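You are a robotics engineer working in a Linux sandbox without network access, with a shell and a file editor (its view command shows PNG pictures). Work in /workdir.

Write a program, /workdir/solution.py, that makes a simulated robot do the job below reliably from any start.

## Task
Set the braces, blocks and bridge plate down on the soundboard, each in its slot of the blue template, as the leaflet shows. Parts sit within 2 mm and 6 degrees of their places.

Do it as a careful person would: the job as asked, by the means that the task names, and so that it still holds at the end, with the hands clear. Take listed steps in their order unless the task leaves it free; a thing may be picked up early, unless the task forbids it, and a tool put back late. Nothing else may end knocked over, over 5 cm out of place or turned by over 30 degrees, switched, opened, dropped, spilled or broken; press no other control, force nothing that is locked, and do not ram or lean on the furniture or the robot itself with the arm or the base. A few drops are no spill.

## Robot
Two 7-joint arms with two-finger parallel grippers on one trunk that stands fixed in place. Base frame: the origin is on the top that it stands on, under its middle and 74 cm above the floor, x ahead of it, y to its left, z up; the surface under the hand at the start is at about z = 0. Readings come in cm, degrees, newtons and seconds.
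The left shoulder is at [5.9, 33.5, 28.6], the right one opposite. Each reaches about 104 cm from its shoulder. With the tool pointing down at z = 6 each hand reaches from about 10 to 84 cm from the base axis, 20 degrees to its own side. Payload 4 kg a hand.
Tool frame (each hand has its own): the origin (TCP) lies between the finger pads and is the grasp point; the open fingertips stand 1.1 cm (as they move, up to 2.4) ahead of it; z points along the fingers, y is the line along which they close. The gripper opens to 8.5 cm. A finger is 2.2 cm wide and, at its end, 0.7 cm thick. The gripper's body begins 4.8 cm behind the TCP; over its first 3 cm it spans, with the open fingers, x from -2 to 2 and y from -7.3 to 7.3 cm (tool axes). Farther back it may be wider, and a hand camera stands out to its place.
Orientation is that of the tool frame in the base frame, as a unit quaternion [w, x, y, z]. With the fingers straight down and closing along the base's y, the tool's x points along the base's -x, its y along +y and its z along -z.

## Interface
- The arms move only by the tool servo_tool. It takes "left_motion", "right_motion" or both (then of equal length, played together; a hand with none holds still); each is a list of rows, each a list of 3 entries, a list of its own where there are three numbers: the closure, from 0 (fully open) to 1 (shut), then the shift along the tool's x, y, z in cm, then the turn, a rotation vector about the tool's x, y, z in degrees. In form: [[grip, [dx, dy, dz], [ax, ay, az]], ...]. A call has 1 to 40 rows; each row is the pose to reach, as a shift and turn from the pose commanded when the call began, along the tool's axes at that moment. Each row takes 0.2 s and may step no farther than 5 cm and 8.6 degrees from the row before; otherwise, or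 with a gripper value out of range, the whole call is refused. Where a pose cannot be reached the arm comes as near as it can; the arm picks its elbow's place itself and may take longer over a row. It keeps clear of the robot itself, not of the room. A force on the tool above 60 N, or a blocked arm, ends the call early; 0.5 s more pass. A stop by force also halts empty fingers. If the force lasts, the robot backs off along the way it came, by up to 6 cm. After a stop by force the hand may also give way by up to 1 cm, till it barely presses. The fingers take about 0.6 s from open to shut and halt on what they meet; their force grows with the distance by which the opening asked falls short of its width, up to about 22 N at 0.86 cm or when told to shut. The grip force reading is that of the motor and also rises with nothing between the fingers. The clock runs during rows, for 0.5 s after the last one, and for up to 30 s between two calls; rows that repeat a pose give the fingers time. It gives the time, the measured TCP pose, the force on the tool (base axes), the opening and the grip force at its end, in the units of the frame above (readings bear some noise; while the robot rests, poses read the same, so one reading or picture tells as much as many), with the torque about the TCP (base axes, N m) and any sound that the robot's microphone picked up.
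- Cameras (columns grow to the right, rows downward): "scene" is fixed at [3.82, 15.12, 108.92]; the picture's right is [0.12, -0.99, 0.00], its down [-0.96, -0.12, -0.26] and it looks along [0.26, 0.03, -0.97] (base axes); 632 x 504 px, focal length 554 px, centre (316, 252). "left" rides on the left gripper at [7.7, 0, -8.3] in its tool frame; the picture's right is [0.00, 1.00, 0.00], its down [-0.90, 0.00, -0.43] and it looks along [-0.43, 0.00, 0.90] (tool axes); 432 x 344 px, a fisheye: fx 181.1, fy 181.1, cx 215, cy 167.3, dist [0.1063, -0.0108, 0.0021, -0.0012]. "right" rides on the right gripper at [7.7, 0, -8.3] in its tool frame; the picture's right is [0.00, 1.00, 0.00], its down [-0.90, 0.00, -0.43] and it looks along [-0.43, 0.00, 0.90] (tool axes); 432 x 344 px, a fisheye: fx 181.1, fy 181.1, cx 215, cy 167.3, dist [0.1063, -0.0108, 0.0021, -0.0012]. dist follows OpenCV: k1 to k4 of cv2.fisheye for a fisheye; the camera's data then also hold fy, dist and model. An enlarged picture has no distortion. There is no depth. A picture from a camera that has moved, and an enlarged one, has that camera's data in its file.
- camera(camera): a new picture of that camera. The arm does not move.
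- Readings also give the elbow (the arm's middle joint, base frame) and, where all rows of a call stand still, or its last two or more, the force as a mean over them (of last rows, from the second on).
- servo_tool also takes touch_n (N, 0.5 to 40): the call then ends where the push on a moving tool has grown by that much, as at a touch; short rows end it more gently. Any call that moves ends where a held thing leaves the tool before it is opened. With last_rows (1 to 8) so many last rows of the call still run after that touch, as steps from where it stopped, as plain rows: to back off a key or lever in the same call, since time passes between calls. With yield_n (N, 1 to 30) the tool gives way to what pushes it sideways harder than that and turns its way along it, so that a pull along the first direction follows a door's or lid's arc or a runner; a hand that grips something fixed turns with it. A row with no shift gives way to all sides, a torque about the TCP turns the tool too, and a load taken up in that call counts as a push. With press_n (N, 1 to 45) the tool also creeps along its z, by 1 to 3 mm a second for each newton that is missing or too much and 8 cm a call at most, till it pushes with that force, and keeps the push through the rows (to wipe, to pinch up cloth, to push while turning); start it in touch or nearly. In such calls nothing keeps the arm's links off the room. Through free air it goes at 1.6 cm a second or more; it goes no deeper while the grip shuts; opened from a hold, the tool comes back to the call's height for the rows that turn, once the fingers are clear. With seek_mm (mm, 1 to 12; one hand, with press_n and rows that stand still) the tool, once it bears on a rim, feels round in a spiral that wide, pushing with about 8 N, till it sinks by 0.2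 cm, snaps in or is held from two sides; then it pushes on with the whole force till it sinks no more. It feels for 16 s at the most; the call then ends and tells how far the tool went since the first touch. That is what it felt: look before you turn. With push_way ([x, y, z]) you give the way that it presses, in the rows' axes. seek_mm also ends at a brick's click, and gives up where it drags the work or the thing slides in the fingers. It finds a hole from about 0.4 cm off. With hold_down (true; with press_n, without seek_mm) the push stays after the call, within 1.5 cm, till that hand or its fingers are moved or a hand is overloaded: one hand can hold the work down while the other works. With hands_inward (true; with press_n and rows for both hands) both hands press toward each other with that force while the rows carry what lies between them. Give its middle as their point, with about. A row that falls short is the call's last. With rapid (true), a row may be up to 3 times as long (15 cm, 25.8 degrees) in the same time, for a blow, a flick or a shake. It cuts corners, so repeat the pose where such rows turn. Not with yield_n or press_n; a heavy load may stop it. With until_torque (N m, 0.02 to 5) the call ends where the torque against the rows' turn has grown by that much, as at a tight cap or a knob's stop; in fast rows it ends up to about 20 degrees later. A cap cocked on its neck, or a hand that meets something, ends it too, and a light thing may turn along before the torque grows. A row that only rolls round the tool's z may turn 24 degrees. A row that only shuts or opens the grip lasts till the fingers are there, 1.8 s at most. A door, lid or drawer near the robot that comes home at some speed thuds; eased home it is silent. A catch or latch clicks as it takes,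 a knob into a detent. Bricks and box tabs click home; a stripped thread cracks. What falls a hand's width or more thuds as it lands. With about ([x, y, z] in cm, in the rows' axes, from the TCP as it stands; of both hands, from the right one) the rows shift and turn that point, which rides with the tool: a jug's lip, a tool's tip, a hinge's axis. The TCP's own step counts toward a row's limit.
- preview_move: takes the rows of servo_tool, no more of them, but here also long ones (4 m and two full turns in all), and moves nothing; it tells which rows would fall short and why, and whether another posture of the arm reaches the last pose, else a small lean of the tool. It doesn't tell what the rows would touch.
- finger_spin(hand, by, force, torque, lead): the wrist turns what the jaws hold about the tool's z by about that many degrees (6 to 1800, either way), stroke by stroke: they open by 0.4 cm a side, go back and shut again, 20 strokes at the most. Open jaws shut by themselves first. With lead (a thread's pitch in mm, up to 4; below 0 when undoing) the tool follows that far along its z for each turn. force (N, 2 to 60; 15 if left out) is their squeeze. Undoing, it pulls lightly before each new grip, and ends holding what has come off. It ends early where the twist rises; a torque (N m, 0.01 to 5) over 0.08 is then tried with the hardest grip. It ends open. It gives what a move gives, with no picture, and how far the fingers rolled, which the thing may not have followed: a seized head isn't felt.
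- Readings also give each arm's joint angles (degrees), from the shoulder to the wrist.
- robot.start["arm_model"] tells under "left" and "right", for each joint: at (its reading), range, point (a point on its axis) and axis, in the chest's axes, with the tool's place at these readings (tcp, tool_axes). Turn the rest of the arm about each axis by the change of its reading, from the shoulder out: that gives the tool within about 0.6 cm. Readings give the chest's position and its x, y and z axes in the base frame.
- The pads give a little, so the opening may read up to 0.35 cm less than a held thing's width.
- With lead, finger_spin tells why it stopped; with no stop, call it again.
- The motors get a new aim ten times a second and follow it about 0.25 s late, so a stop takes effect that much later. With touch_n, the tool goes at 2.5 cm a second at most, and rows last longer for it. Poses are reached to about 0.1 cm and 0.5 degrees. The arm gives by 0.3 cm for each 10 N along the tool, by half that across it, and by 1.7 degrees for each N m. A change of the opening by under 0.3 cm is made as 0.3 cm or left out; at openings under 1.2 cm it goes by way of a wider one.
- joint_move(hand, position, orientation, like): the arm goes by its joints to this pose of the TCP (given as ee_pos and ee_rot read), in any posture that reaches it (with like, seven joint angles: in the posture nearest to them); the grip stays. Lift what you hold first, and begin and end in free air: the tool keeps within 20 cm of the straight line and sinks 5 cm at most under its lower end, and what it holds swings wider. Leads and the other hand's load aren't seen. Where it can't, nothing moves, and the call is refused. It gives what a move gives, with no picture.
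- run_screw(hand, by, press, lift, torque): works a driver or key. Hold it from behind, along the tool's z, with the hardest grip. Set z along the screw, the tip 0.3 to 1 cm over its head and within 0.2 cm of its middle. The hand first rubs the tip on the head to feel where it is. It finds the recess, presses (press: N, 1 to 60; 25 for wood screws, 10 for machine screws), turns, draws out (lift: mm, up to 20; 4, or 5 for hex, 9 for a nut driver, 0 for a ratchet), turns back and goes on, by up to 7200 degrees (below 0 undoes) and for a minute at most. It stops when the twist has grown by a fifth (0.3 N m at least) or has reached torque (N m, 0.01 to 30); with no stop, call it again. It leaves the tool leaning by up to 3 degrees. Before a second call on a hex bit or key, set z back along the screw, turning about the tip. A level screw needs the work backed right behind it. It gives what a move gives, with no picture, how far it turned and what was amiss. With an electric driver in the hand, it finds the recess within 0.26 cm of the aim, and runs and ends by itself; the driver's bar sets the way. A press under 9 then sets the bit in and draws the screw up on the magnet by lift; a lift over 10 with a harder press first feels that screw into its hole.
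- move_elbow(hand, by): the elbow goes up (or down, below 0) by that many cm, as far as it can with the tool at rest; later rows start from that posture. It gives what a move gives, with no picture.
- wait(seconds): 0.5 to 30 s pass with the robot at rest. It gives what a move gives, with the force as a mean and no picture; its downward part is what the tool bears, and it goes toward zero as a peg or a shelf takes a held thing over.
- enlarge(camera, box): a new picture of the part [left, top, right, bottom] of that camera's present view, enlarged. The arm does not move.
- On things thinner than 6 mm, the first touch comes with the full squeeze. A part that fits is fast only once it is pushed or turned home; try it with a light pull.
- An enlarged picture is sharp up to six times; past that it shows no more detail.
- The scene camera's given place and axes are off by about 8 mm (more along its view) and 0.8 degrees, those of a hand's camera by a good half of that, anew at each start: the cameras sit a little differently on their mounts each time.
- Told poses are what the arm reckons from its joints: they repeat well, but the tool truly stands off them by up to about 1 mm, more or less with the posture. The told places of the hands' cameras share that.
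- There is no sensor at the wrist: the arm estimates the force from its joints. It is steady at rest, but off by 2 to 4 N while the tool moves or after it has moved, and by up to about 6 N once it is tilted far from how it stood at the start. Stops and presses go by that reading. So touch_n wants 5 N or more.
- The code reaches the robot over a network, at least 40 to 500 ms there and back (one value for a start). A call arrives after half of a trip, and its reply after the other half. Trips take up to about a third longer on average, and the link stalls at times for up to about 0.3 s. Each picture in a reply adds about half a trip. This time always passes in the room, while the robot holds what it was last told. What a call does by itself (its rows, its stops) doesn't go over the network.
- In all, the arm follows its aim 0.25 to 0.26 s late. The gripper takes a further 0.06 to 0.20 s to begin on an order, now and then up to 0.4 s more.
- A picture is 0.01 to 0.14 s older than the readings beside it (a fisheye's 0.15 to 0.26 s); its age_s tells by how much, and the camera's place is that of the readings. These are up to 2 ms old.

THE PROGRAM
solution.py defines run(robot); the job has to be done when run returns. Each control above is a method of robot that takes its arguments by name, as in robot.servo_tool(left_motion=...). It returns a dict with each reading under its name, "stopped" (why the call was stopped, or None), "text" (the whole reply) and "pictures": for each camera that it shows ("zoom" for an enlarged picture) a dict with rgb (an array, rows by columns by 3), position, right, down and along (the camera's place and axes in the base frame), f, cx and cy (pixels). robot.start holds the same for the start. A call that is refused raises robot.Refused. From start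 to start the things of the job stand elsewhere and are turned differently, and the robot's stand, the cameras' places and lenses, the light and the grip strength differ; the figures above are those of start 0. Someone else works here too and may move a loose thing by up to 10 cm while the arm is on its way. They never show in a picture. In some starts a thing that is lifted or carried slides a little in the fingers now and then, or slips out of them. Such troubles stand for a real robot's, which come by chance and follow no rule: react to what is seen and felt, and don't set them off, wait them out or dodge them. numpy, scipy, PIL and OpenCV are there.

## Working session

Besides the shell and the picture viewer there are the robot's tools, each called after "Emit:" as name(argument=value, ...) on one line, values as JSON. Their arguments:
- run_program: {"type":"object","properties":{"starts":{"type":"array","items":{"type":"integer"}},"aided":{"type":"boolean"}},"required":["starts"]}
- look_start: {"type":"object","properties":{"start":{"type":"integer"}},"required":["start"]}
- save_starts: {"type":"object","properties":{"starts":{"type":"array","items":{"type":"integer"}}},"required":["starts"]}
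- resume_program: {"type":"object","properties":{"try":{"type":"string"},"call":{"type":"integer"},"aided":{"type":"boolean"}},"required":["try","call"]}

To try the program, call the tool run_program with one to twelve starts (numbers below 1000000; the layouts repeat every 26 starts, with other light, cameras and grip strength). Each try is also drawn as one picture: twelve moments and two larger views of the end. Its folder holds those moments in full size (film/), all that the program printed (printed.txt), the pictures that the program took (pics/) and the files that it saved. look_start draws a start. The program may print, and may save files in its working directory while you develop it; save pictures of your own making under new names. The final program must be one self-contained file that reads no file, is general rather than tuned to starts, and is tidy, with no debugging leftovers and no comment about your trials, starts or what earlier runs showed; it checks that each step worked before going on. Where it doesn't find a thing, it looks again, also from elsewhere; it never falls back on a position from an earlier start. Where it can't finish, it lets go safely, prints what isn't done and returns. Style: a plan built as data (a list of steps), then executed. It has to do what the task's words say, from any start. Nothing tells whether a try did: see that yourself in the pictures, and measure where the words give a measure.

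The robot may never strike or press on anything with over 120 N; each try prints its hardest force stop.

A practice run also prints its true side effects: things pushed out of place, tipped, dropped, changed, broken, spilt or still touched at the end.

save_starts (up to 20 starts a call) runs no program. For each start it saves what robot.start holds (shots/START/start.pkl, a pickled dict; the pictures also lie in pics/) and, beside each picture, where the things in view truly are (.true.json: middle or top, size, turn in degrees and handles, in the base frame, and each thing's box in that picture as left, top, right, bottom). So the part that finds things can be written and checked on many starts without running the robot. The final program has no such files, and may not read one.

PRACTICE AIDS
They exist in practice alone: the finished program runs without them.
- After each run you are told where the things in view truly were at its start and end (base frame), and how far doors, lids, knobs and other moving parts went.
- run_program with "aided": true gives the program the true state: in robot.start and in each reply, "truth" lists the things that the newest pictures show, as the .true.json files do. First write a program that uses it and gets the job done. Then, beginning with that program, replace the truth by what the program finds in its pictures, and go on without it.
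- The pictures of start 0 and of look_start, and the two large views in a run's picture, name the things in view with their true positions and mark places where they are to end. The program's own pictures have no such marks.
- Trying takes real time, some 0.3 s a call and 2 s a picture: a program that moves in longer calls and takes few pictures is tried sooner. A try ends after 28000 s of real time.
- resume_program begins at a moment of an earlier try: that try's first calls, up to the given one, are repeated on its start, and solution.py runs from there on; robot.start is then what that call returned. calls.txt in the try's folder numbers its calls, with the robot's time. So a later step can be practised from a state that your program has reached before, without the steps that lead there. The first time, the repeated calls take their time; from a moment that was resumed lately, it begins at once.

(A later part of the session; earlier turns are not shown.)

View /tmp/a.png

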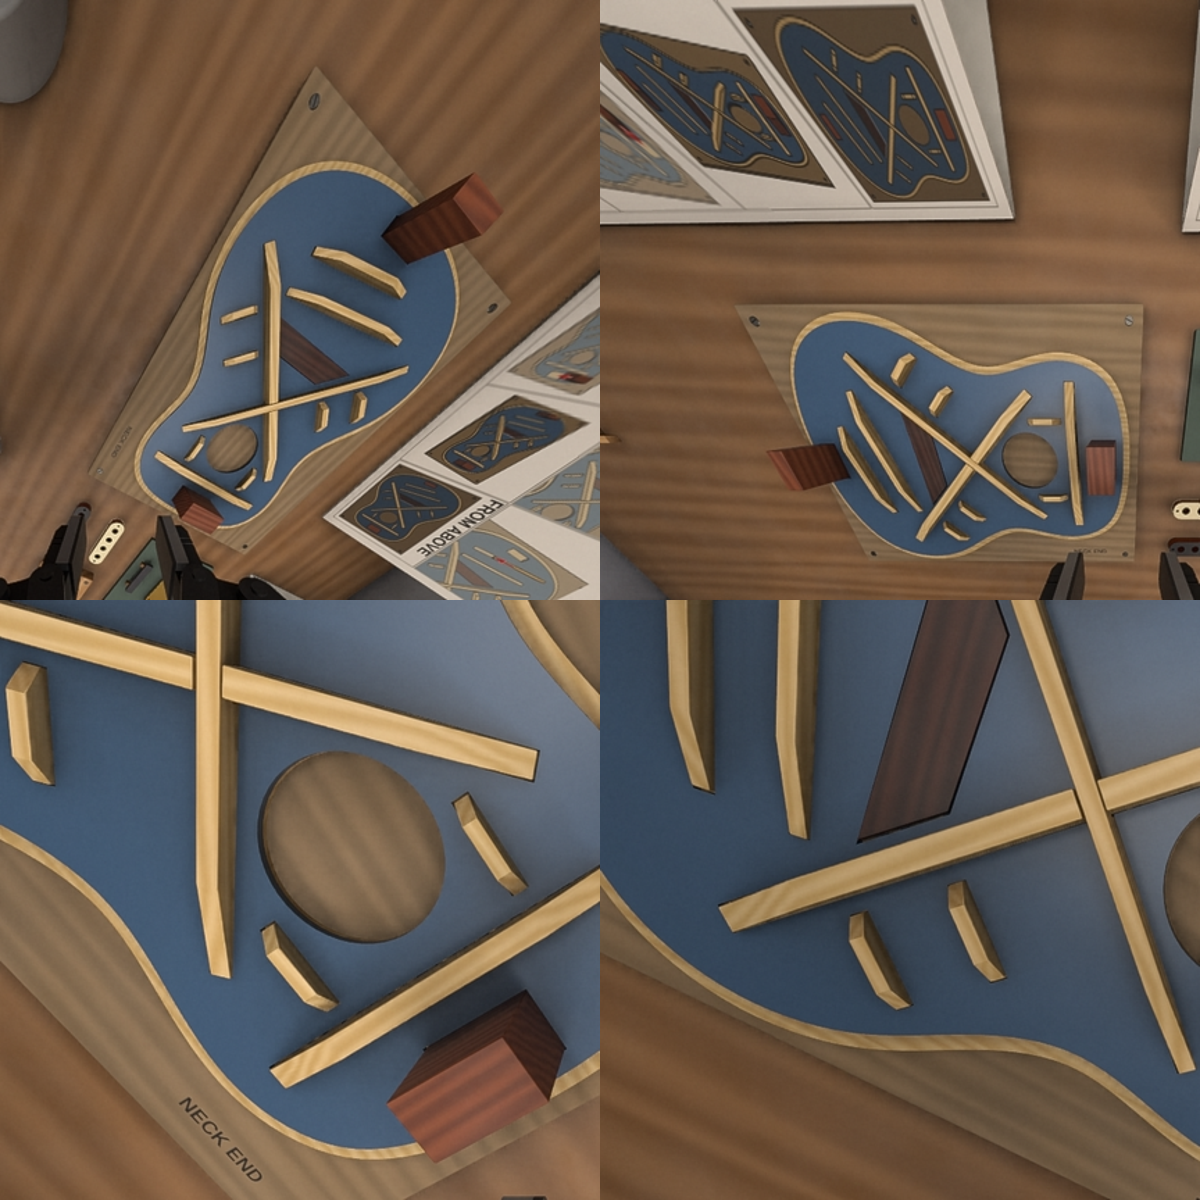

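Emit:
run_program(starts=[167,168,169,170,171,172,173,174,175,176,177,178])

```text
start 167: the program ran to its end; ended at 823 s after 599 calls; force stops 0; side effects: none; picture: runs/054_start167/film.png
truly, at the start (base frame, cm): wide cross brace middle [45.8, 27.3, 0.8], turned 177.0 degrees; slim cross brace middle [39.2, 23.6, 0.8], turned -1.0 degrees; transverse bar middle [43.4, 20.5, 0.9], turned -2.0 degrees; long tone bar middle [46.4, 14.9, 0.7], turned -10.0 degrees; short tone bar middle [45.2, 36.9, 0.7], turned 3.0 degrees; short brace middle [23.0, 24.9, 0.7], turned -10.0 degrees; short brace middle [30.0, 29.2, 0.7], turned 19.0 degrees; short brace middle [31.9, 10.3, 0.7], turned 175.0 degrees; short brace middle [52.1, 33.7, 0.7], turned -23.0 degrees; short brace middle [32.2, 33.1, 0.7], turned -45.0 degrees; short brace middle [17.7, 34.4, 0.7], turned -169.0 degrees; neck block middle [24.1, 35.6, 2.5], turned 0.0 degrees; tail block middle [31.6, 16.2, 2.5], turned -34.0 degrees; bridge plate middle [42.6, 32.5, 1.1], turned -84.0 degrees; plate rest middle [42.6, 32.5, 0.4], turned -84.0 degrees; leaflet middle [64.1, 2.3, 13.3], turned -90.0 degrees
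truly, at the end (base frame, cm): wide cross brace middle [34.1, -9.6, 2.2], turned -45.0 degrees; slim cross brace middle [37.3, -9.6, 2.2], turned -135.0 degrees; transverse bar middle [35.7, -22.1, 2.3], turned 0.0 degrees; long tone bar middle [36.2, -1.5, 2.2], turned 11.0 degrees; short tone bar middle [34.4, 1.3, 2.2], turned 11.0 degrees; short brace middle [31.6, -19.2, 2.1], turned 90.0 degrees; short brace middle [41.7, -9.2, 2.1], turned 135.0 degrees; short brace middle [39.8, -19.3, 2.1], turned 90.0 degrees; short brace middle [44.4, -6.5, 2.1], turned -45.0 degrees; short brace middle [29.7, -9.2, 2.1], turned -135.0 degrees; short brace middle [27.0, -6.5, 2.1], turned -135.0 degrees; neck block middle [35.7, -25.3, 4.0], turned 90.0 degrees; tail block middle [35.7, 4.6, 4.0], turned -90.0 degrees; bridge plate middle [35.7, -5.8, 1.7], turned -90.0 degrees
All parts sit in their slots.

start 168: the program ran to its end; ended at 843 s after 593 calls; force stops 0; side effects: none; picture: runs/054_start168/film.png
truly, at the start (base frame, cm): wide cross brace middle [37.4, 26.2, 0.8], turned -6.0 degrees; slim cross brace middle [45.4, 38.2, 0.8], turned 7.0 degrees; transverse bar middle [40.5, 20.3, 0.9], turned 4.0 degrees; long tone bar middle [45.9, 16.6, 0.7], turned 5.0 degrees; short tone bar middle [14.4, 20.6, 0.7], turned -58.0 degrees; short brace middle [21.4, 28.2, 0.7], turned -119.0 degrees; short brace middle [31.3, 33.8, 0.7], turned -85.0 degrees; short brace middle [51.8, 7.1, 0.7], turned -72.0 degrees; short brace middle [30.8, 10.1, 0.7], turned -128.0 degrees; short brace middle [17.7, 11.8, 0.7], turned -34.0 degrees; short brace middle [46.9, 13.3, 0.7], turned 0.0 degrees; neck block middle [16.6, 36.0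, 2.5], turned -141.0 degrees; tail block middle [25.9, 37.9, 2.5], turned -131.0 degrees; bridge plate middle [41.9, 31.8, 1.1], turned -83.0 degrees; plate rest middle [41.9, 31.8, 0.4], turned -83.0 degrees; leaflet middle [64.5, 4.2, 13.3], turned -90.0 degrees
truly, at the end (base frame, cm): wide cross brace middle [34.1, -9.6, 2.2], turned -45.0 degrees; slim cross brace middle [37.3, -9.5, 2.2], turned -135.0 degrees; transverse bar middle [35.7, -22.1, 2.3], turned 0.0 degrees; long tone bar middle [36.2, -1.5, 2.2], turned 11.0 degrees; short tone bar middle [34.4, 1.3, 2.2], turned -168.0 degrees; short brace middle [29.7, -9.1, 2.1], turned -135.0 degrees; short brace middle [27.0, -6.5, 2.1], turned -135.0 degrees; short brace middle [39.9, -19.2, 2.1], turned -90.0 degrees; short brace middle [31.5, -19.2, 2.1], turned -90.0 degrees; short brace middle [44.4, -6.5, 2.1], turned 135.0 degrees; short brace middle [41.7, -9.2, 2.1], turned -45.0 degrees; neck block middle [35.7, -25.3, 4.0], turned -89.0 degrees; tail block middle [35.7, 4.7, 4.0], turned 90.0 degrees; bridge plate middle [35.7, -5.8, 1.7], turned -90.0 degrees
All parts sit in their slots.

start 169: the program ran to its end; ended at 1189 s after 699 calls; force stops 0; side effects: none; picture: runs/054_start169/film.png
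truly, at the start (base frame, cm): wide cross brace middle [17.2, 40.1, 0.8], turned 2.0 degrees; slim cross brace middle [39.9, 22.7, 0.8], turned 0.0 degrees; transverse bar middle [41.6, 18.1, 0.9], turned 1.0 degrees; long tone bar middle [41.5, 15.0, 0.7], turned 0.0 degrees; short tone bar middle [11.5, 14.7, 0.7], turned -7.0 degrees; short brace middle [27.4, 26.5, 0.7], turned -29.0 degrees; short brace middle [41.6, 37.0, 0.7], turned 33.0 degrees; short brace middle [43.6, 12.7, 0.7], turned -2.0 degrees; short brace middle [41.1, 27.6, 0.7], turned -127.0 degrees; short brace middle [33.0, 25.4, 0.7], turned -171.0 degrees; short brace middle [22.2, 19.3, 0.7], turned 84.0 degrees; neck block middle [17.3, 33.5, 2.5], turned -107.0 degrees; tail block middle [27.4, 17.1, 2.5], turned -138.0 degrees; bridge plate middle [50.5, 34.5, 1.1], turned -114.0 degrees; leaflet middle [64.1, 2.3, 13.3], turned -90.0 degrees; plate rest middle [50.5, 34.5, 0.4], turned -114.0 degrees
truly, at the end (base frame, cm): wide cross brace middle [34.1, -9.6, 2.2], turned -45.0 degrees; slim cross brace middle [37.3, -9.7, 2.2], turned -135.0 degrees; transverse bar middle [35.7, -22.1, 2.3], turned 0.0 degrees; long tone bar middle [36.2, -1.5, 2.2], turned 11.0 degrees; short tone bar middle [34.5, 1.3, 2.2], turned 12.0 degrees; short brace middle [29.7, -9.2, 2.1], turned -135.0 degrees; short brace middle [27.1, -6.5, 2.1], turned -135.0 degrees; short brace middle [39.9, -19.3, 2.1], turned -90.0 degrees; short brace middle [44.4, -6.5, 2.1], turned 135.0 degrees; short brace middle [41.7, -9.2, 2.1], turned 135.0 degrees; short brace middle [31.5, -19.3, 2.1], turned -90.0 degrees; neck block middle [35.7, -25.3, 4.0], turned 90.0 degrees; tail block middle [35.7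, 4.6, 4.0], turned -90.0 degrees; bridge plate middle [35.7, -5.8, 1.7], turned -90.0 degrees
Trouble: there is no room for the fingers at the short brace.
Trouble: the right arm does not get down there.
All parts sit in their slots.

start 170: the program ran to its end; ended at 871 s after 597 calls; force stops 0; side effects: none; picture: runs/054_start170/film.png
truly, at the start (base frame, cm): wide cross brace middle [17.1, 30.4, 0.8], turned -84.0 degrees; slim cross brace middle [35.4, 35.7, 0.8], turned 175.0 degrees; transverse bar middle [44.6, 32.3, 0.9], turned 0.0 degrees; long tone bar middle [45.4, 22.1, 0.7], turned -2.0 degrees; short tone bar middle [26.1, 19.5, 0.7], turned -4.0 degrees; short brace middle [52.0, 13.0, 0.7], turned 73.0 degrees; short brace middle [29.1, 51.1, 0.7], turned -75.0 degrees; short brace middle [41.5, 19.4, 0.7], turned 8.0 degrees; short brace middle [50.9, 47.5, 0.7], turned -86.0 degrees; short brace middle [24.7, 40.9, 0.7], turned 81.0 degrees; short brace middle [36.1, 46.3, 0.7], turned -47.0 degrees; neck block middle [33.3, 24.8, 2.5], turned -12.0 degrees; tail block middle [27.7, 25.2, 2.5], turned -128.0 degrees; bridge plate middle [45.6, 42.1, 1.1], turned -95.0 degrees; leaflet middle [64.5, 9.4, 13.3], turned -88.0 degrees
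truly, at the end (base frame, cm): wide cross brace middle [34.1, 0.4, 2.2], turned -45.0 degrees; slim cross brace middle [37.3, 0.3, 2.2], turned -135.0 degrees; transverse bar middle [35.7, -12.1, 2.3], turned 0.0 degrees; long tone bar middle [36.2, 8.5, 2.2], turned 11.0 degrees; short tone bar middle [34.4, 11.3, 2.2], turned 11.0 degrees; short brace middle [39.8, -9.2, 2.1], turned 90.0 degrees; short brace middle [29.8, 0.8, 2.1], turned -135.0 degrees; short brace middle [31.6, -9.2, 2.1], turned 90.0 degrees; short brace middle [27.0, 3.6, 2.1], turned -135.0 degrees; short brace middle [41.6, 0.8, 2.1], turned 135.0 degrees; short brace middle [44.4, 3.5, 2.1], turned -45.0 degrees; neck block middle [35.7, -15.3, 4.0], turned -90.0 degrees; tail block middle [35.7, 14.6, 4.0], turned 90.0 degrees; bridge plate middle [35.7, 4.2, 1.7], turned -90.0 degrees
Trouble: there is no room for the fingers at the short tone bar.
All parts sit in their slots.

start 171: the program ran to its end; ended at 1037 s after 622 calls; force stops 0; side effects: none; picture: runs/054_start171/film.png
truly, at the start (base frame, cm): wide cross brace middle [42.1, 49.1, 0.8], turned 12.0 degrees; slim cross brace middle [39.7, 33.1, 0.8], turned 0.0 degrees; transverse bar middle [37.1, 24.0, 0.9], turned 26.0 degrees; long tone bar middle [11.5, 6.6, 0.7], turned -12.0 degrees; short tone bar middle [10.7, 21.6, 0.7], turned 1.0 degrees; short brace middle [25.7, 38.2, 0.7], turned -72.0 degrees; short brace middle [4.4, 25.2, 0.7], turned 14.0 degrees; short brace middle [11.2, 27.0, 0.7], turned -168.0 degrees; short brace middle [10.8, 16.1, 0.7], turned -105.0 degrees; short brace middle [51.6, 38.0, 0.7], turned -70.0 degrees; short brace middle [42.5, 36.8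, 0.7], turned -91.0 degrees; neck block middle [20.6, 46.4, 2.5], turned 5.0 degrees; tail block middle [46.7, 19.9, 2.5], turned -7.0 degrees; bridge plate middle [38.1, 41.8, 1.1], turned -92.0 degrees; plate rest middle [38.1, 41.8, 0.4], turned -92.0 degrees; leaflet middle [63.2, 13.4, 13.3], turned -89.0 degrees
truly, at the end (base frame, cm): wide cross brace middle [34.1, 0.4, 2.2], turned -45.0 degrees; slim cross brace middle [37.3, 0.4, 2.2], turned -135.0 degrees; transverse bar middle [35.7, -12.1, 2.3], turned 0.0 degrees; long tone bar middle [36.2, 8.5, 2.2], turned 12.0 degrees; short tone bar middle [34.4, 11.3, 2.2], turned 11.0 degrees; short brace middle [27.0, 3.5, 2.1], turned -135.0 degrees; short brace middle [29.7, 0.8, 2.1], turned -135.0 degrees; short brace middle [31.5, -9.3, 2.1], turned 90.0 degrees; short brace middle [39.9, -9.3, 2.1], turned -90.0 degrees; short brace middle [44.4, 3.5, 2.1], turned -45.0 degrees; short brace middle [41.7, 0.8, 2.1], turned -45.0 degrees; neck block middle [35.7, -15.3, 4.0], turned -90.0 degrees; tail block middle [35.7, 14.6, 4.0], turned -90.0 degrees; bridge plate middle [35.7, 4.2, 1.7], turned -90.0 degrees
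Trouble: there is no room for the fingers at the short brace.
All parts sit in their slots.

start 172: the program ran to its end; ended at 1012 s after 598 calls; force stops 0; side effects: none; picture: runs/054_start172/film.png
truly, at the start (base frame, cm): wide cross brace middle [39.4, 26.3, 0.8], turned 3.0 degrees; slim cross brace middle [38.4, 22.8, 0.8], turned -3.0 degrees; transverse bar middle [42.7, 18.9, 0.9], turned -4.0 degrees; long tone bar middle [44.4, 14.9, 0.7], turned 1.0 degrees; short tone bar middle [23.2, 30.3, 0.7], turned -85.0 degrees; short brace middle [13.1, 15.1, 0.7], turned 78.0 degrees; short brace middle [41.6, 38.6, 0.7], turned -73.0 degrees; short brace middle [14.4, 26.7, 0.7], turned -49.0 degrees; short brace middle [21.2, 19.5, 0.7], turned -14.0 degrees; short brace middle [14.1, 0.5, 0.7], turned 112.0 degrees; short brace middle [18.4, 3.8, 0.7], turned -144.0 degrees; neck block middle [4.3, 19.8, 2.5], turned 56.0 degrees; tail block middle [34.1, 11.9, 2.5], turned 77.0 degrees; bridge plate middle [39.8, 32.0, 1.1], turned -101.0 degrees; plate rest middle [39.8, 32.0, 0.4], turned -101.0 degrees; leaflet middle [63.6, 6.1, 13.3], turned -91.0 degrees
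truly, at the end (base frame, cm): wide cross brace middle [34.1, -9.6, 2.2], turned -45.0 degrees; slim cross brace middle [37.3, -9.7, 2.2], turned -135.0 degrees; transverse bar middle [35.7, -22.1, 2.3], turned 0.0 degrees; long tone bar middle [36.2, -1.5, 2.2], turned 11.0 degrees; short tone bar middle [34.4, 1.3, 2.2], turned -168.0 degrees; short brace middle [44.4, -6.5, 2.1], turned -45.0 degrees; short brace middle [27.1, -6.5, 2.1], turned -135.0 degrees; short brace middle [29.7, -9.2, 2.1], turned -135.0 degrees; short brace middle [41.7, -9.2, 2.1], turned 135.0 degrees; short brace middle [31.6, -19.3, 2.1], turned -90.0 degrees; short brace middle [39.9, -19.3, 2.1], turned -90.0 degrees; neck block middle [35.7, -25.3, 4.0], turned -90.0 degrees; tail block middle [35.7, 4.6, 4.0], turned 90.0 degrees; bridge plate middle [35.7, -5.8, 1.7], turned -90.0 degrees
All parts sit in their slots.

start 173: the program ran to its end; ended at 1252 s after 725 calls; force stops 0; side effects: none; picture: runs/054_start173/film.png
truly, at the start (base frame, cm): wide cross brace middle [38.2, 37.1, 0.8], turned 1.0 degrees; slim cross brace middle [37.2, 32.7, 0.8], turned -5.0 degrees; transverse bar middle [43.6, 27.2, 0.9], turned -2.0 degrees; long tone bar middle [42.1, 24.1, 0.7], turned 2.0 degrees; short tone bar middle [27.1, 47.0, 0.7], turned -12.0 degrees; short brace middle [5.7, 24.9, 0.7], turned -135.0 degrees; short brace middle [20.6, 39.9, 0.7], turned 70.0 degrees; short brace middle [25.2, 27.1, 0.7], turned 146.0 degrees; short brace middle [55.7, 29.8, 0.7], turned -77.0 degrees; short brace middle [29.5, 22.5, 0.7], turned 78.0 degrees; short brace middle [27.1, 40.0, 0.7], turned -12.0 degrees; neck block middle [9.8, 42.3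, 2.5], turned -94.0 degrees; tail block middle [43.5, 20.0, 2.5], turned 68.0 degrees; bridge plate middle [39.7, 42.3, 1.1], turned -90.0 degrees; plate rest middle [39.7, 42.3, 0.4], turned -90.0 degrees; leaflet middle [62.5, 3.4, 13.3], turned -92.0 degrees
truly, at the end (base frame, cm): wide cross brace middle [34.1, 0.4, 2.2], turned -45.0 degrees; slim cross brace middle [37.3, 0.4, 2.2], turned -135.0 degrees; transverse bar middle [35.7, -12.1, 2.3], turned 0.0 degrees; long tone bar middle [36.2, 8.5, 2.2], turned 12.0 degrees; short tone bar middle [34.4, 11.3, 2.2], turned -168.0 degrees; short brace middle [27.0, 3.5, 2.1], turned -135.0 degrees; short brace middle [44.4, 3.5, 2.1], turned -45.0 degrees; short brace middle [31.5, -9.3, 2.1], turned 90.0 degrees; short brace middle [29.8, 0.8, 2.1], turned 45.0 degrees; short brace middle [39.9, -9.2, 2.1], turned 90.0 degrees; short brace middle [41.6, 0.9, 2.1], turned -45.0 degrees; neck block middle [35.7, -15.3, 4.0], turned 90.0 degrees; tail block middle [35.7, 14.6, 4.0], turned 90.0 degrees; bridge plate middle [35.7, 4.2, 1.7], turned -90.0 degrees
Trouble: the short brace slipped out of the fingers.
Trouble: the short brace slipped out of the fingers.
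All parts sit in their slots.

start 174: the program ran to its end; ended at 1241 s after 740 calls; force stops 0; side effects: none; picture: runs/054_start174/film.png
truly, at the start (base frame, cm): wide cross brace middle [39.7, 27.0, 0.8], turned 0.0 degrees; slim cross brace middle [31.1, 37.1, 0.8], turned -175.0 degrees; transverse bar middle [42.9, 14.9, 0.9], turned -159.0 degrees; long tone bar middle [34.0, 21.8, 0.7], turned -170.0 degrees; short tone bar middle [18.7, 13.9, 0.7], turned 156.0 degrees; short brace middle [51.0, 7.7, 0.7], turned -33.0 degrees; short brace middle [49.4, 39.8, 0.7], turned 135.0 degrees; short brace middle [30.3, 15.0, 0.7], turned 151.0 degrees; short brace middle [55.0, 31.0, 0.7], turned -98.0 degrees; short brace middle [19.1, 27.1, 0.7], turned -75.0 degrees; short brace middle [27.4, 11.1, 0.7], turned 2.0 degrees; neck block middle [12.4, 25.7, 2.5], turned 70.0 degrees; tail block middle [28.2, 30.3, 2.5], turned 97.0 degrees; bridge plate middle [39.3, 31.4, 1.1], turned -77.0 degrees; leaflet middle [64.1, 2.3, 13.3], turned -90.0 degrees
truly, at the end (base frame, cm): wide cross brace middle [34.1, -9.6, 2.2], turned -45.0 degrees; slim cross brace middle [37.4, -9.6, 2.2], turned -135.0 degrees; transverse bar middle [35.7, -22.1, 2.3], turned 180.0 degrees; long tone bar middle [36.2, -1.5, 2.2], turned -169.0 degrees; short tone bar middle [34.4, 1.3, 2.2], turned -169.0 degrees; short brace middle [39.9, -19.3, 2.1], turned -90.0 degrees; short brace middle [27.0, -6.5, 2.1], turned 45.0 degrees; short brace middle [41.7, -9.2, 2.1], turned 135.0 degrees; short brace middle [44.4, -6.4, 2.1], turned -45.0 degrees; short brace middle [29.7, -9.2, 2.1], turned -135.0 degrees; short brace middle [31.5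, -19.2, 2.1], turned -90.0 degrees; neck block middle [35.7, -25.3, 4.0], turned 90.0 degrees; tail block middle [35.7, 4.6, 4.0], turned -90.0 degrees; bridge plate middle [35.7, -5.8, 1.7], turned -90.0 degrees
Trouble: the neck block slipped out of the fingers.
Trouble: the neck block turned in the fingers.
Trouble: the neck block slipped out of the fingers.
All parts sit in their slots.

start 175: the program ran to its end; ended at 972 s after 667 calls; force stops 0; side effects: none; picture: runs/054_start175/film.png
truly, at the start (base frame, cm): wide cross brace middle [36.8, 26.6, 0.8], turned -1.0 degrees; slim cross brace middle [39.4, 22.6, 0.8], turned 3.0 degrees; transverse bar middle [43.9, 19.3, 0.9], turned 0.0 degrees; long tone bar middle [44.3, 15.2, 0.7], turned -2.0 degrees; short tone bar middle [27.7, 35.7, 0.7], turned -26.0 degrees; short brace middle [21.8, 22.6, 0.7], turned -57.0 degrees; short brace middle [26.6, 17.6, 0.7], turned -17.0 degrees; short brace middle [53.1, 37.3, 0.7], turned -134.0 degrees; short brace middle [40.2, 38.2, 0.7], turned -66.0 degrees; short brace middle [17.4, 8.0, 0.7], turned 53.0 degrees; short brace middle [40.1, 8.6, 0.7], turned -167.0 degrees; neck block middle [22.6, 30.2, 2.5], turned 91.0 degrees; tail block middle [15.9, 28.9, 2.5], turned 0.0 degrees; bridge plate middle [43.0, 32.3, 1.1], turned -78.0 degrees; leaflet middle [63.1, -1.6, 13.3], turned -90.0 degrees; plate rest middle [43.0, 32.3, 0.4], turned -78.0 degrees
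truly, at the end (base frame, cm): wide cross brace middle [34.1, -9.6, 2.2], turned -45.0 degrees; slim cross brace middle [37.4, -9.6, 2.2], turned -135.0 degrees; transverse bar middle [35.7, -22.1, 2.3], turned 0.0 degrees; long tone bar middle [36.2, -1.5, 2.2], turned 11.0 degrees; short tone bar middle [34.4, 1.3, 2.2], turned -169.0 degrees; short brace middle [41.7, -9.2, 2.1], turned -45.0 degrees; short brace middle [31.6, -19.3, 2.1], turned -90.0 degrees; short brace middle [44.4, -6.4, 2.1], turned -45.0 degrees; short brace middle [29.7, -9.2, 2.1], turned -135.0 degrees; short brace middle [39.9, -19.2, 2.1], turned 90.0 degrees; short brace middle [27.0, -6.5, 2.1], turned 45.0 degrees; neck block middle [35.7, -25.3, 4.0], turned -90.0 degrees; tail block middle [35.7, 4.6, 4.0], turned -89.0 degrees; bridge plate middle [35.7, -5.8, 1.7], turned -90.0 degrees
Trouble: there is no room for the fingers at the short brace.
Trouble: the short brace is not where it was.
Trouble: the fingers missed the short brace.
Trouble: there is no room for the fingers at the short brace.
All parts sit in their slots.

start 176: the program ran to its end; ended at 917 s after 590 calls; force stops 0; side effects: none; picture: runs/054_start176/film.png
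truly, at the start (base frame, cm): wide cross brace middle [32.8, 26.8, 0.8], turned 1.0 degrees; slim cross brace middle [36.7, 22.4, 0.8], turned 4.0 degrees; transverse bar middle [45.5, 18.4, 0.9], turned -4.0 degrees; long tone bar middle [45.1, 15.5, 0.7], turned 0.0 degrees; short tone bar middle [22.8, 40.5, 0.7], turned 173.0 degrees; short brace middle [26.1, 32.0, 0.7], turned 8.0 degrees; short brace middle [42.6, 10.0, 0.7], turned -165.0 degrees; short brace middle [20.2, 17.4, 0.7], turned -46.0 degrees; short brace middle [49.6, 10.4, 0.7], turned 157.0 degrees; short brace middle [29.1, 14.2, 0.7], turned -161.0 degrees; short brace middle [34.8, 14.7, 0.7], turned 161.0 degrees; neck block middle [13.4, 5.7, 2.5], turned -139.0 degrees; tail block middle [50.7, 31.9, 2.5], turned 59.0 degrees; bridge plate middle [36.2, 34.9, 1.1], turned -91.0 degrees; leaflet middle [64.9, 3.5, 13.3], turned -90.0 degrees; plate rest middle [36.2, 34.9, 0.4], turned -91.0 degrees
truly, at the end (base frame, cm): wide cross brace middle [34.1, -9.6, 2.2], turned -45.0 degrees; slim cross brace middle [37.4, -9.6, 2.2], turned -135.0 degrees; transverse bar middle [35.7, -22.1, 2.3], turned 0.0 degrees; long tone bar middle [36.2, -1.5, 2.2], turned 11.0 degrees; short tone bar middle [34.4, 1.3, 2.2], turned -169.0 degrees; short brace middle [27.0, -6.5, 2.1], turned -135.0 degrees; short brace middle [39.8, -19.3, 2.1], turned 90.0 degrees; short brace middle [29.7, -9.2, 2.1], turned -135.0 degrees; short brace middle [41.7, -9.2, 2.1], turned 135.0 degrees; short brace middle [31.6, -19.3, 2.1], turned -90.0 degrees; short brace middle [44.4, -6.5, 2.1], turned 135.0 degrees; neck block middle [35.7, -25.3, 4.0], turned -90.0 degrees; tail block middle [35.7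, 4.6, 4.0], turned 90.0 degrees; bridge plate middle [35.7, -5.8, 1.7], turned -90.0 degrees
All parts sit in their slots.

start 177: the program ran to its end; ended at 876 s after 619 calls; force stops 0; side effects: none; picture: runs/054_start177/film.png
truly, at the start (base frame, cm): wide cross brace middle [40.9, 36.9, 0.8], turned 3.0 degrees; slim cross brace middle [38.8, 31.9, 0.8], turned -1.0 degrees; transverse bar middle [44.2, 27.9, 0.9], turned -4.0 degrees; long tone bar middle [34.8, 51.2, 0.7], turned 11.0 degrees; short tone bar middle [57.2, 44.7, 0.7], turned 170.0 degrees; short brace middle [17.7, 25.2, 0.7], turned -71.0 degrees; short brace middle [21.0, 36.9, 0.7], turned -17.0 degrees; short brace middle [15.4, 14.2, 0.7], turned 158.0 degrees; short brace middle [38.0, 22.0, 0.7], turned 60.0 degrees; short brace middle [22.1, 30.6, 0.7], turned 155.0 degrees; short brace middle [15.9, 30.8, 0.7], turned -144.0 degrees; neck block middle [31.7, 24.0, 2.5], turned -22.0 degrees; tail block middle [24.8, 45.4, 2.5], turned 12.0 degrees; bridge plate middle [38.6, 42.8, 1.1], turned -93.0 degrees; leaflet middle [63.9, 12.6, 13.3], turned -91.0 degrees; plate rest middle [38.6, 42.8, 0.4], turned -93.0 degrees
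truly, at the end (base frame, cm): wide cross brace middle [34.1, 0.4, 2.2], turned -45.0 degrees; slim cross brace middle [37.3, 0.3, 2.2], turned -135.0 degrees; transverse bar middle [35.7, -12.1, 2.3], turned 0.0 degrees; long tone bar middle [36.2, 8.5, 2.2], turned 11.0 degrees; short tone bar middle [34.4, 11.3, 2.2], turned -168.0 degrees; short brace middle [41.7, 0.8, 2.1], turned -45.0 degrees; short brace middle [27.0, 3.5, 2.1], turned -135.0 degrees; short brace middle [31.5, -9.2, 2.1], turned -90.0 degrees; short brace middle [39.9, -9.2, 2.1], turned 90.0 degrees; short brace middle [44.4, 3.5, 2.1], turned 135.0 degrees; short brace middle [29.7, 0.8, 2.1], turned 45.0 degrees; neck block middle [35.7, -15.3, 4.0], turned -90.0 degrees; tail block middle [35.7, 14.6, 4.0], turned 90.0 degrees; bridge plate middle [35.7, 4.2, 1.7], turned -90.0 degrees
All parts sit in their slots.

start 178: the program ran to its end; ended at 1111 s after 692 calls; force stops 0; side effects: none; picture: runs/054_start178/film.png
truly, at the start (base frame, cm): wide cross brace middle [31.6, 26.0, 0.8], turned 0.0 degrees; slim cross brace middle [33.8, 9.4, 0.8], turned -179.0 degrees; transverse bar middle [33.7, 22.2, 0.9], turned -2.0 degrees; long tone bar middle [46.5, 17.8, 0.7], turned 9.0 degrees; short tone bar middle [23.4, 18.2, 0.7], turned -13.0 degrees; short brace middle [30.6, 30.2, 0.7], turned 166.0 degrees; short brace middle [17.4, 4.5, 0.7], turned -178.0 degrees; short brace middle [40.8, 36.1, 0.7], turned 112.0 degrees; short brace middle [31.1, 34.3, 0.7], turned -33.0 degrees; short brace middle [16.3, 22.7, 0.7], turned 57.0 degrees; short brace middle [41.6, 12.6, 0.7], turned -10.0 degrees; neck block middle [47.0, 37.6, 2.5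], turned 167.0 degrees; tail block middle [17.0, 39.9, 2.5], turned -1.0 degrees; bridge plate middle [47.9, 30.7, 1.1], turned -97.0 degrees; leaflet middle [64.7, 2.7, 13.3], turned -90.0 degrees
truly, at the end (base frame, cm): wide cross brace middle [34.1, -9.6, 2.2], turned -45.0 degrees; slim cross brace middle [37.3, -9.6, 2.2], turned -135.0 degrees; transverse bar middle [35.7, -22.1, 2.3], turned 0.0 degrees; long tone bar middle [36.2, -1.5, 2.2], turned 11.0 degrees; short tone bar middle [34.4, 1.3, 2.2], turned 12.0 degrees; short brace middle [44.4, -6.4, 2.1], turned 135.0 degrees; short brace middle [31.6, -19.2, 2.1], turned -90.0 degrees; short brace middle [27.0, -6.4, 2.1], turned 45.0 degrees; short brace middle [29.7, -9.2, 2.1], turned -135.0 degrees; short brace middle [41.7, -9.2, 2.1], turned -45.0 degrees; short brace middle [39.9, -19.2, 2.1], turned -90.0 degrees; neck block middle [35.7, -25.3, 4.0], turned 90.0 degrees; tail block middle [35.7, 4.6, 4.0], turned 91.0 degrees; bridge plate middle [35.7, -5.8, 1.7], turned -90.0 degrees
Trouble: the long tone bar slipped out of the fingers.
All parts sit in their slots.
```

```bash
cd /workdir && cmp solution.py /tmp/final_v2.py && echo same; head -32 solution.py; echo ----; grep -nE "open\(|pickle|truth|signal|imwrite|\.save|TODO|debug|trial|earlier run|start [0-9]" solution.py; grep -n "print(" solution.py; awk 'length>120' solution.py | wc -l; python3 -m pyflakes solution.py 2>&1 | head
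```

```text
same
"""Braces a guitar soundboard: every part goes into its slot of the blue template.

Lengths are in cm, angles in degrees; a pose is a 4 x 4 matrix in the base frame.
The hand cameras are calibrated on the template, the parts are found by colour and
measured by their edges, and each one is lined up with its slot as the camera sees both.
"""
import contextlib
import copy
import functools
import itertools
from collections import Counter
from dataclasses import dataclass, replace

import cv2
import numpy as np
from scipy.interpolate import CubicSpline
from scipy.spatial.distance import cdist
from scipy.spatial.transform import Rotation


# ---------------------------------------------------------------- geometry

def rot(turn):
    """The rotation matrix of a rotation vector."""
    return cv2.Rodrigues(np.radians(np.asarray(turn, float)))[0]


def turn_of(matrix):
    """The rotation vector of a rotation matrix or a pose."""
    return Rotation.from_matrix(matrix[:3, :3]).as_rotvec(degrees=True)


----
2320:            print(f"Trouble: the {step.shape.name} has come out of its slot.")
2445:                print(f"Trouble: {trouble}.")
2448:                print(f"Trouble: {error!r}.")
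2466:            print(f"Trouble: the robot's own foot stands in the slot of the {step.shape.name}.")
2492:        print(f"Nothing is done: {trouble}.")
2498:    print("Not done: " + ", ".join(undone) if undone else "All parts sit in their slots.")
0
python3.13: No module named pyflakes
```

```bash
cd /workdir && R="runs/050_start* runs/052_start* runs/053_start* runs/054_start*"; ls -d $R | wc -l; for d in $R; do cmp -s $d/solution.py solution.py || echo "differs $d"; done; echo "done:"; for d in $R; do tail -1 $d/printed.txt; done | cut -c1-30 | sort | uniq -c; echo "kinds:"; for d in $R; do grep Trouble $d/printed.txt; done | sed -E 's/(short brace|wide cross brace|slim cross brace|long tone bar|short tone bar|transverse bar|tail block|neck block|bridge plate)/X/' | sort | uniq -c | sort -rn; echo "tries with slips:"; for d in $R; do grep -l "slipped out" $d/printed.txt; done | wc -l; echo "last ten with slips:"; for s in 169 170 171 172 173 174 175 176 177 178; do grep -l "slipped out" runs/054_start$s/printed.txt; done; grep -lE "does not sit|come out" $(for d in $R; do echo $d/printed.txt; done)
```

```text
48
done:
     46 All parts sit in their slots.
      2 Not done: wide cross brace, sl
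kinds:
     39 Trouble: the X slipped out of the fingers.
     16 Trouble: there is no room for the fingers at the X.
      9 Trouble: the X is not where it was.
      4 Trouble: the right arm does not get down there.
      4 Trouble: the X does not look as it did.
      3 Trouble: the X had to be dragged clear.
      2 Trouble: the robot's own foot stands in the slot of the X.
      2 Trouble: the fingers missed the X.
      2 Trouble: the X does not sit in its slot.
      1 Trouble: the X turned in the fingers.
      1 Trouble: the X has come out of its slot.
      1 Trouble: the X does not go into its slot.
tries with slips:
19
last ten with slips:
runs/054_start173/printed.txt
runs/054_start174/printed.txt
runs/054_start178/printed.txt
runs/050_start128/printed.txt
runs/053_start160/printed.txt
```

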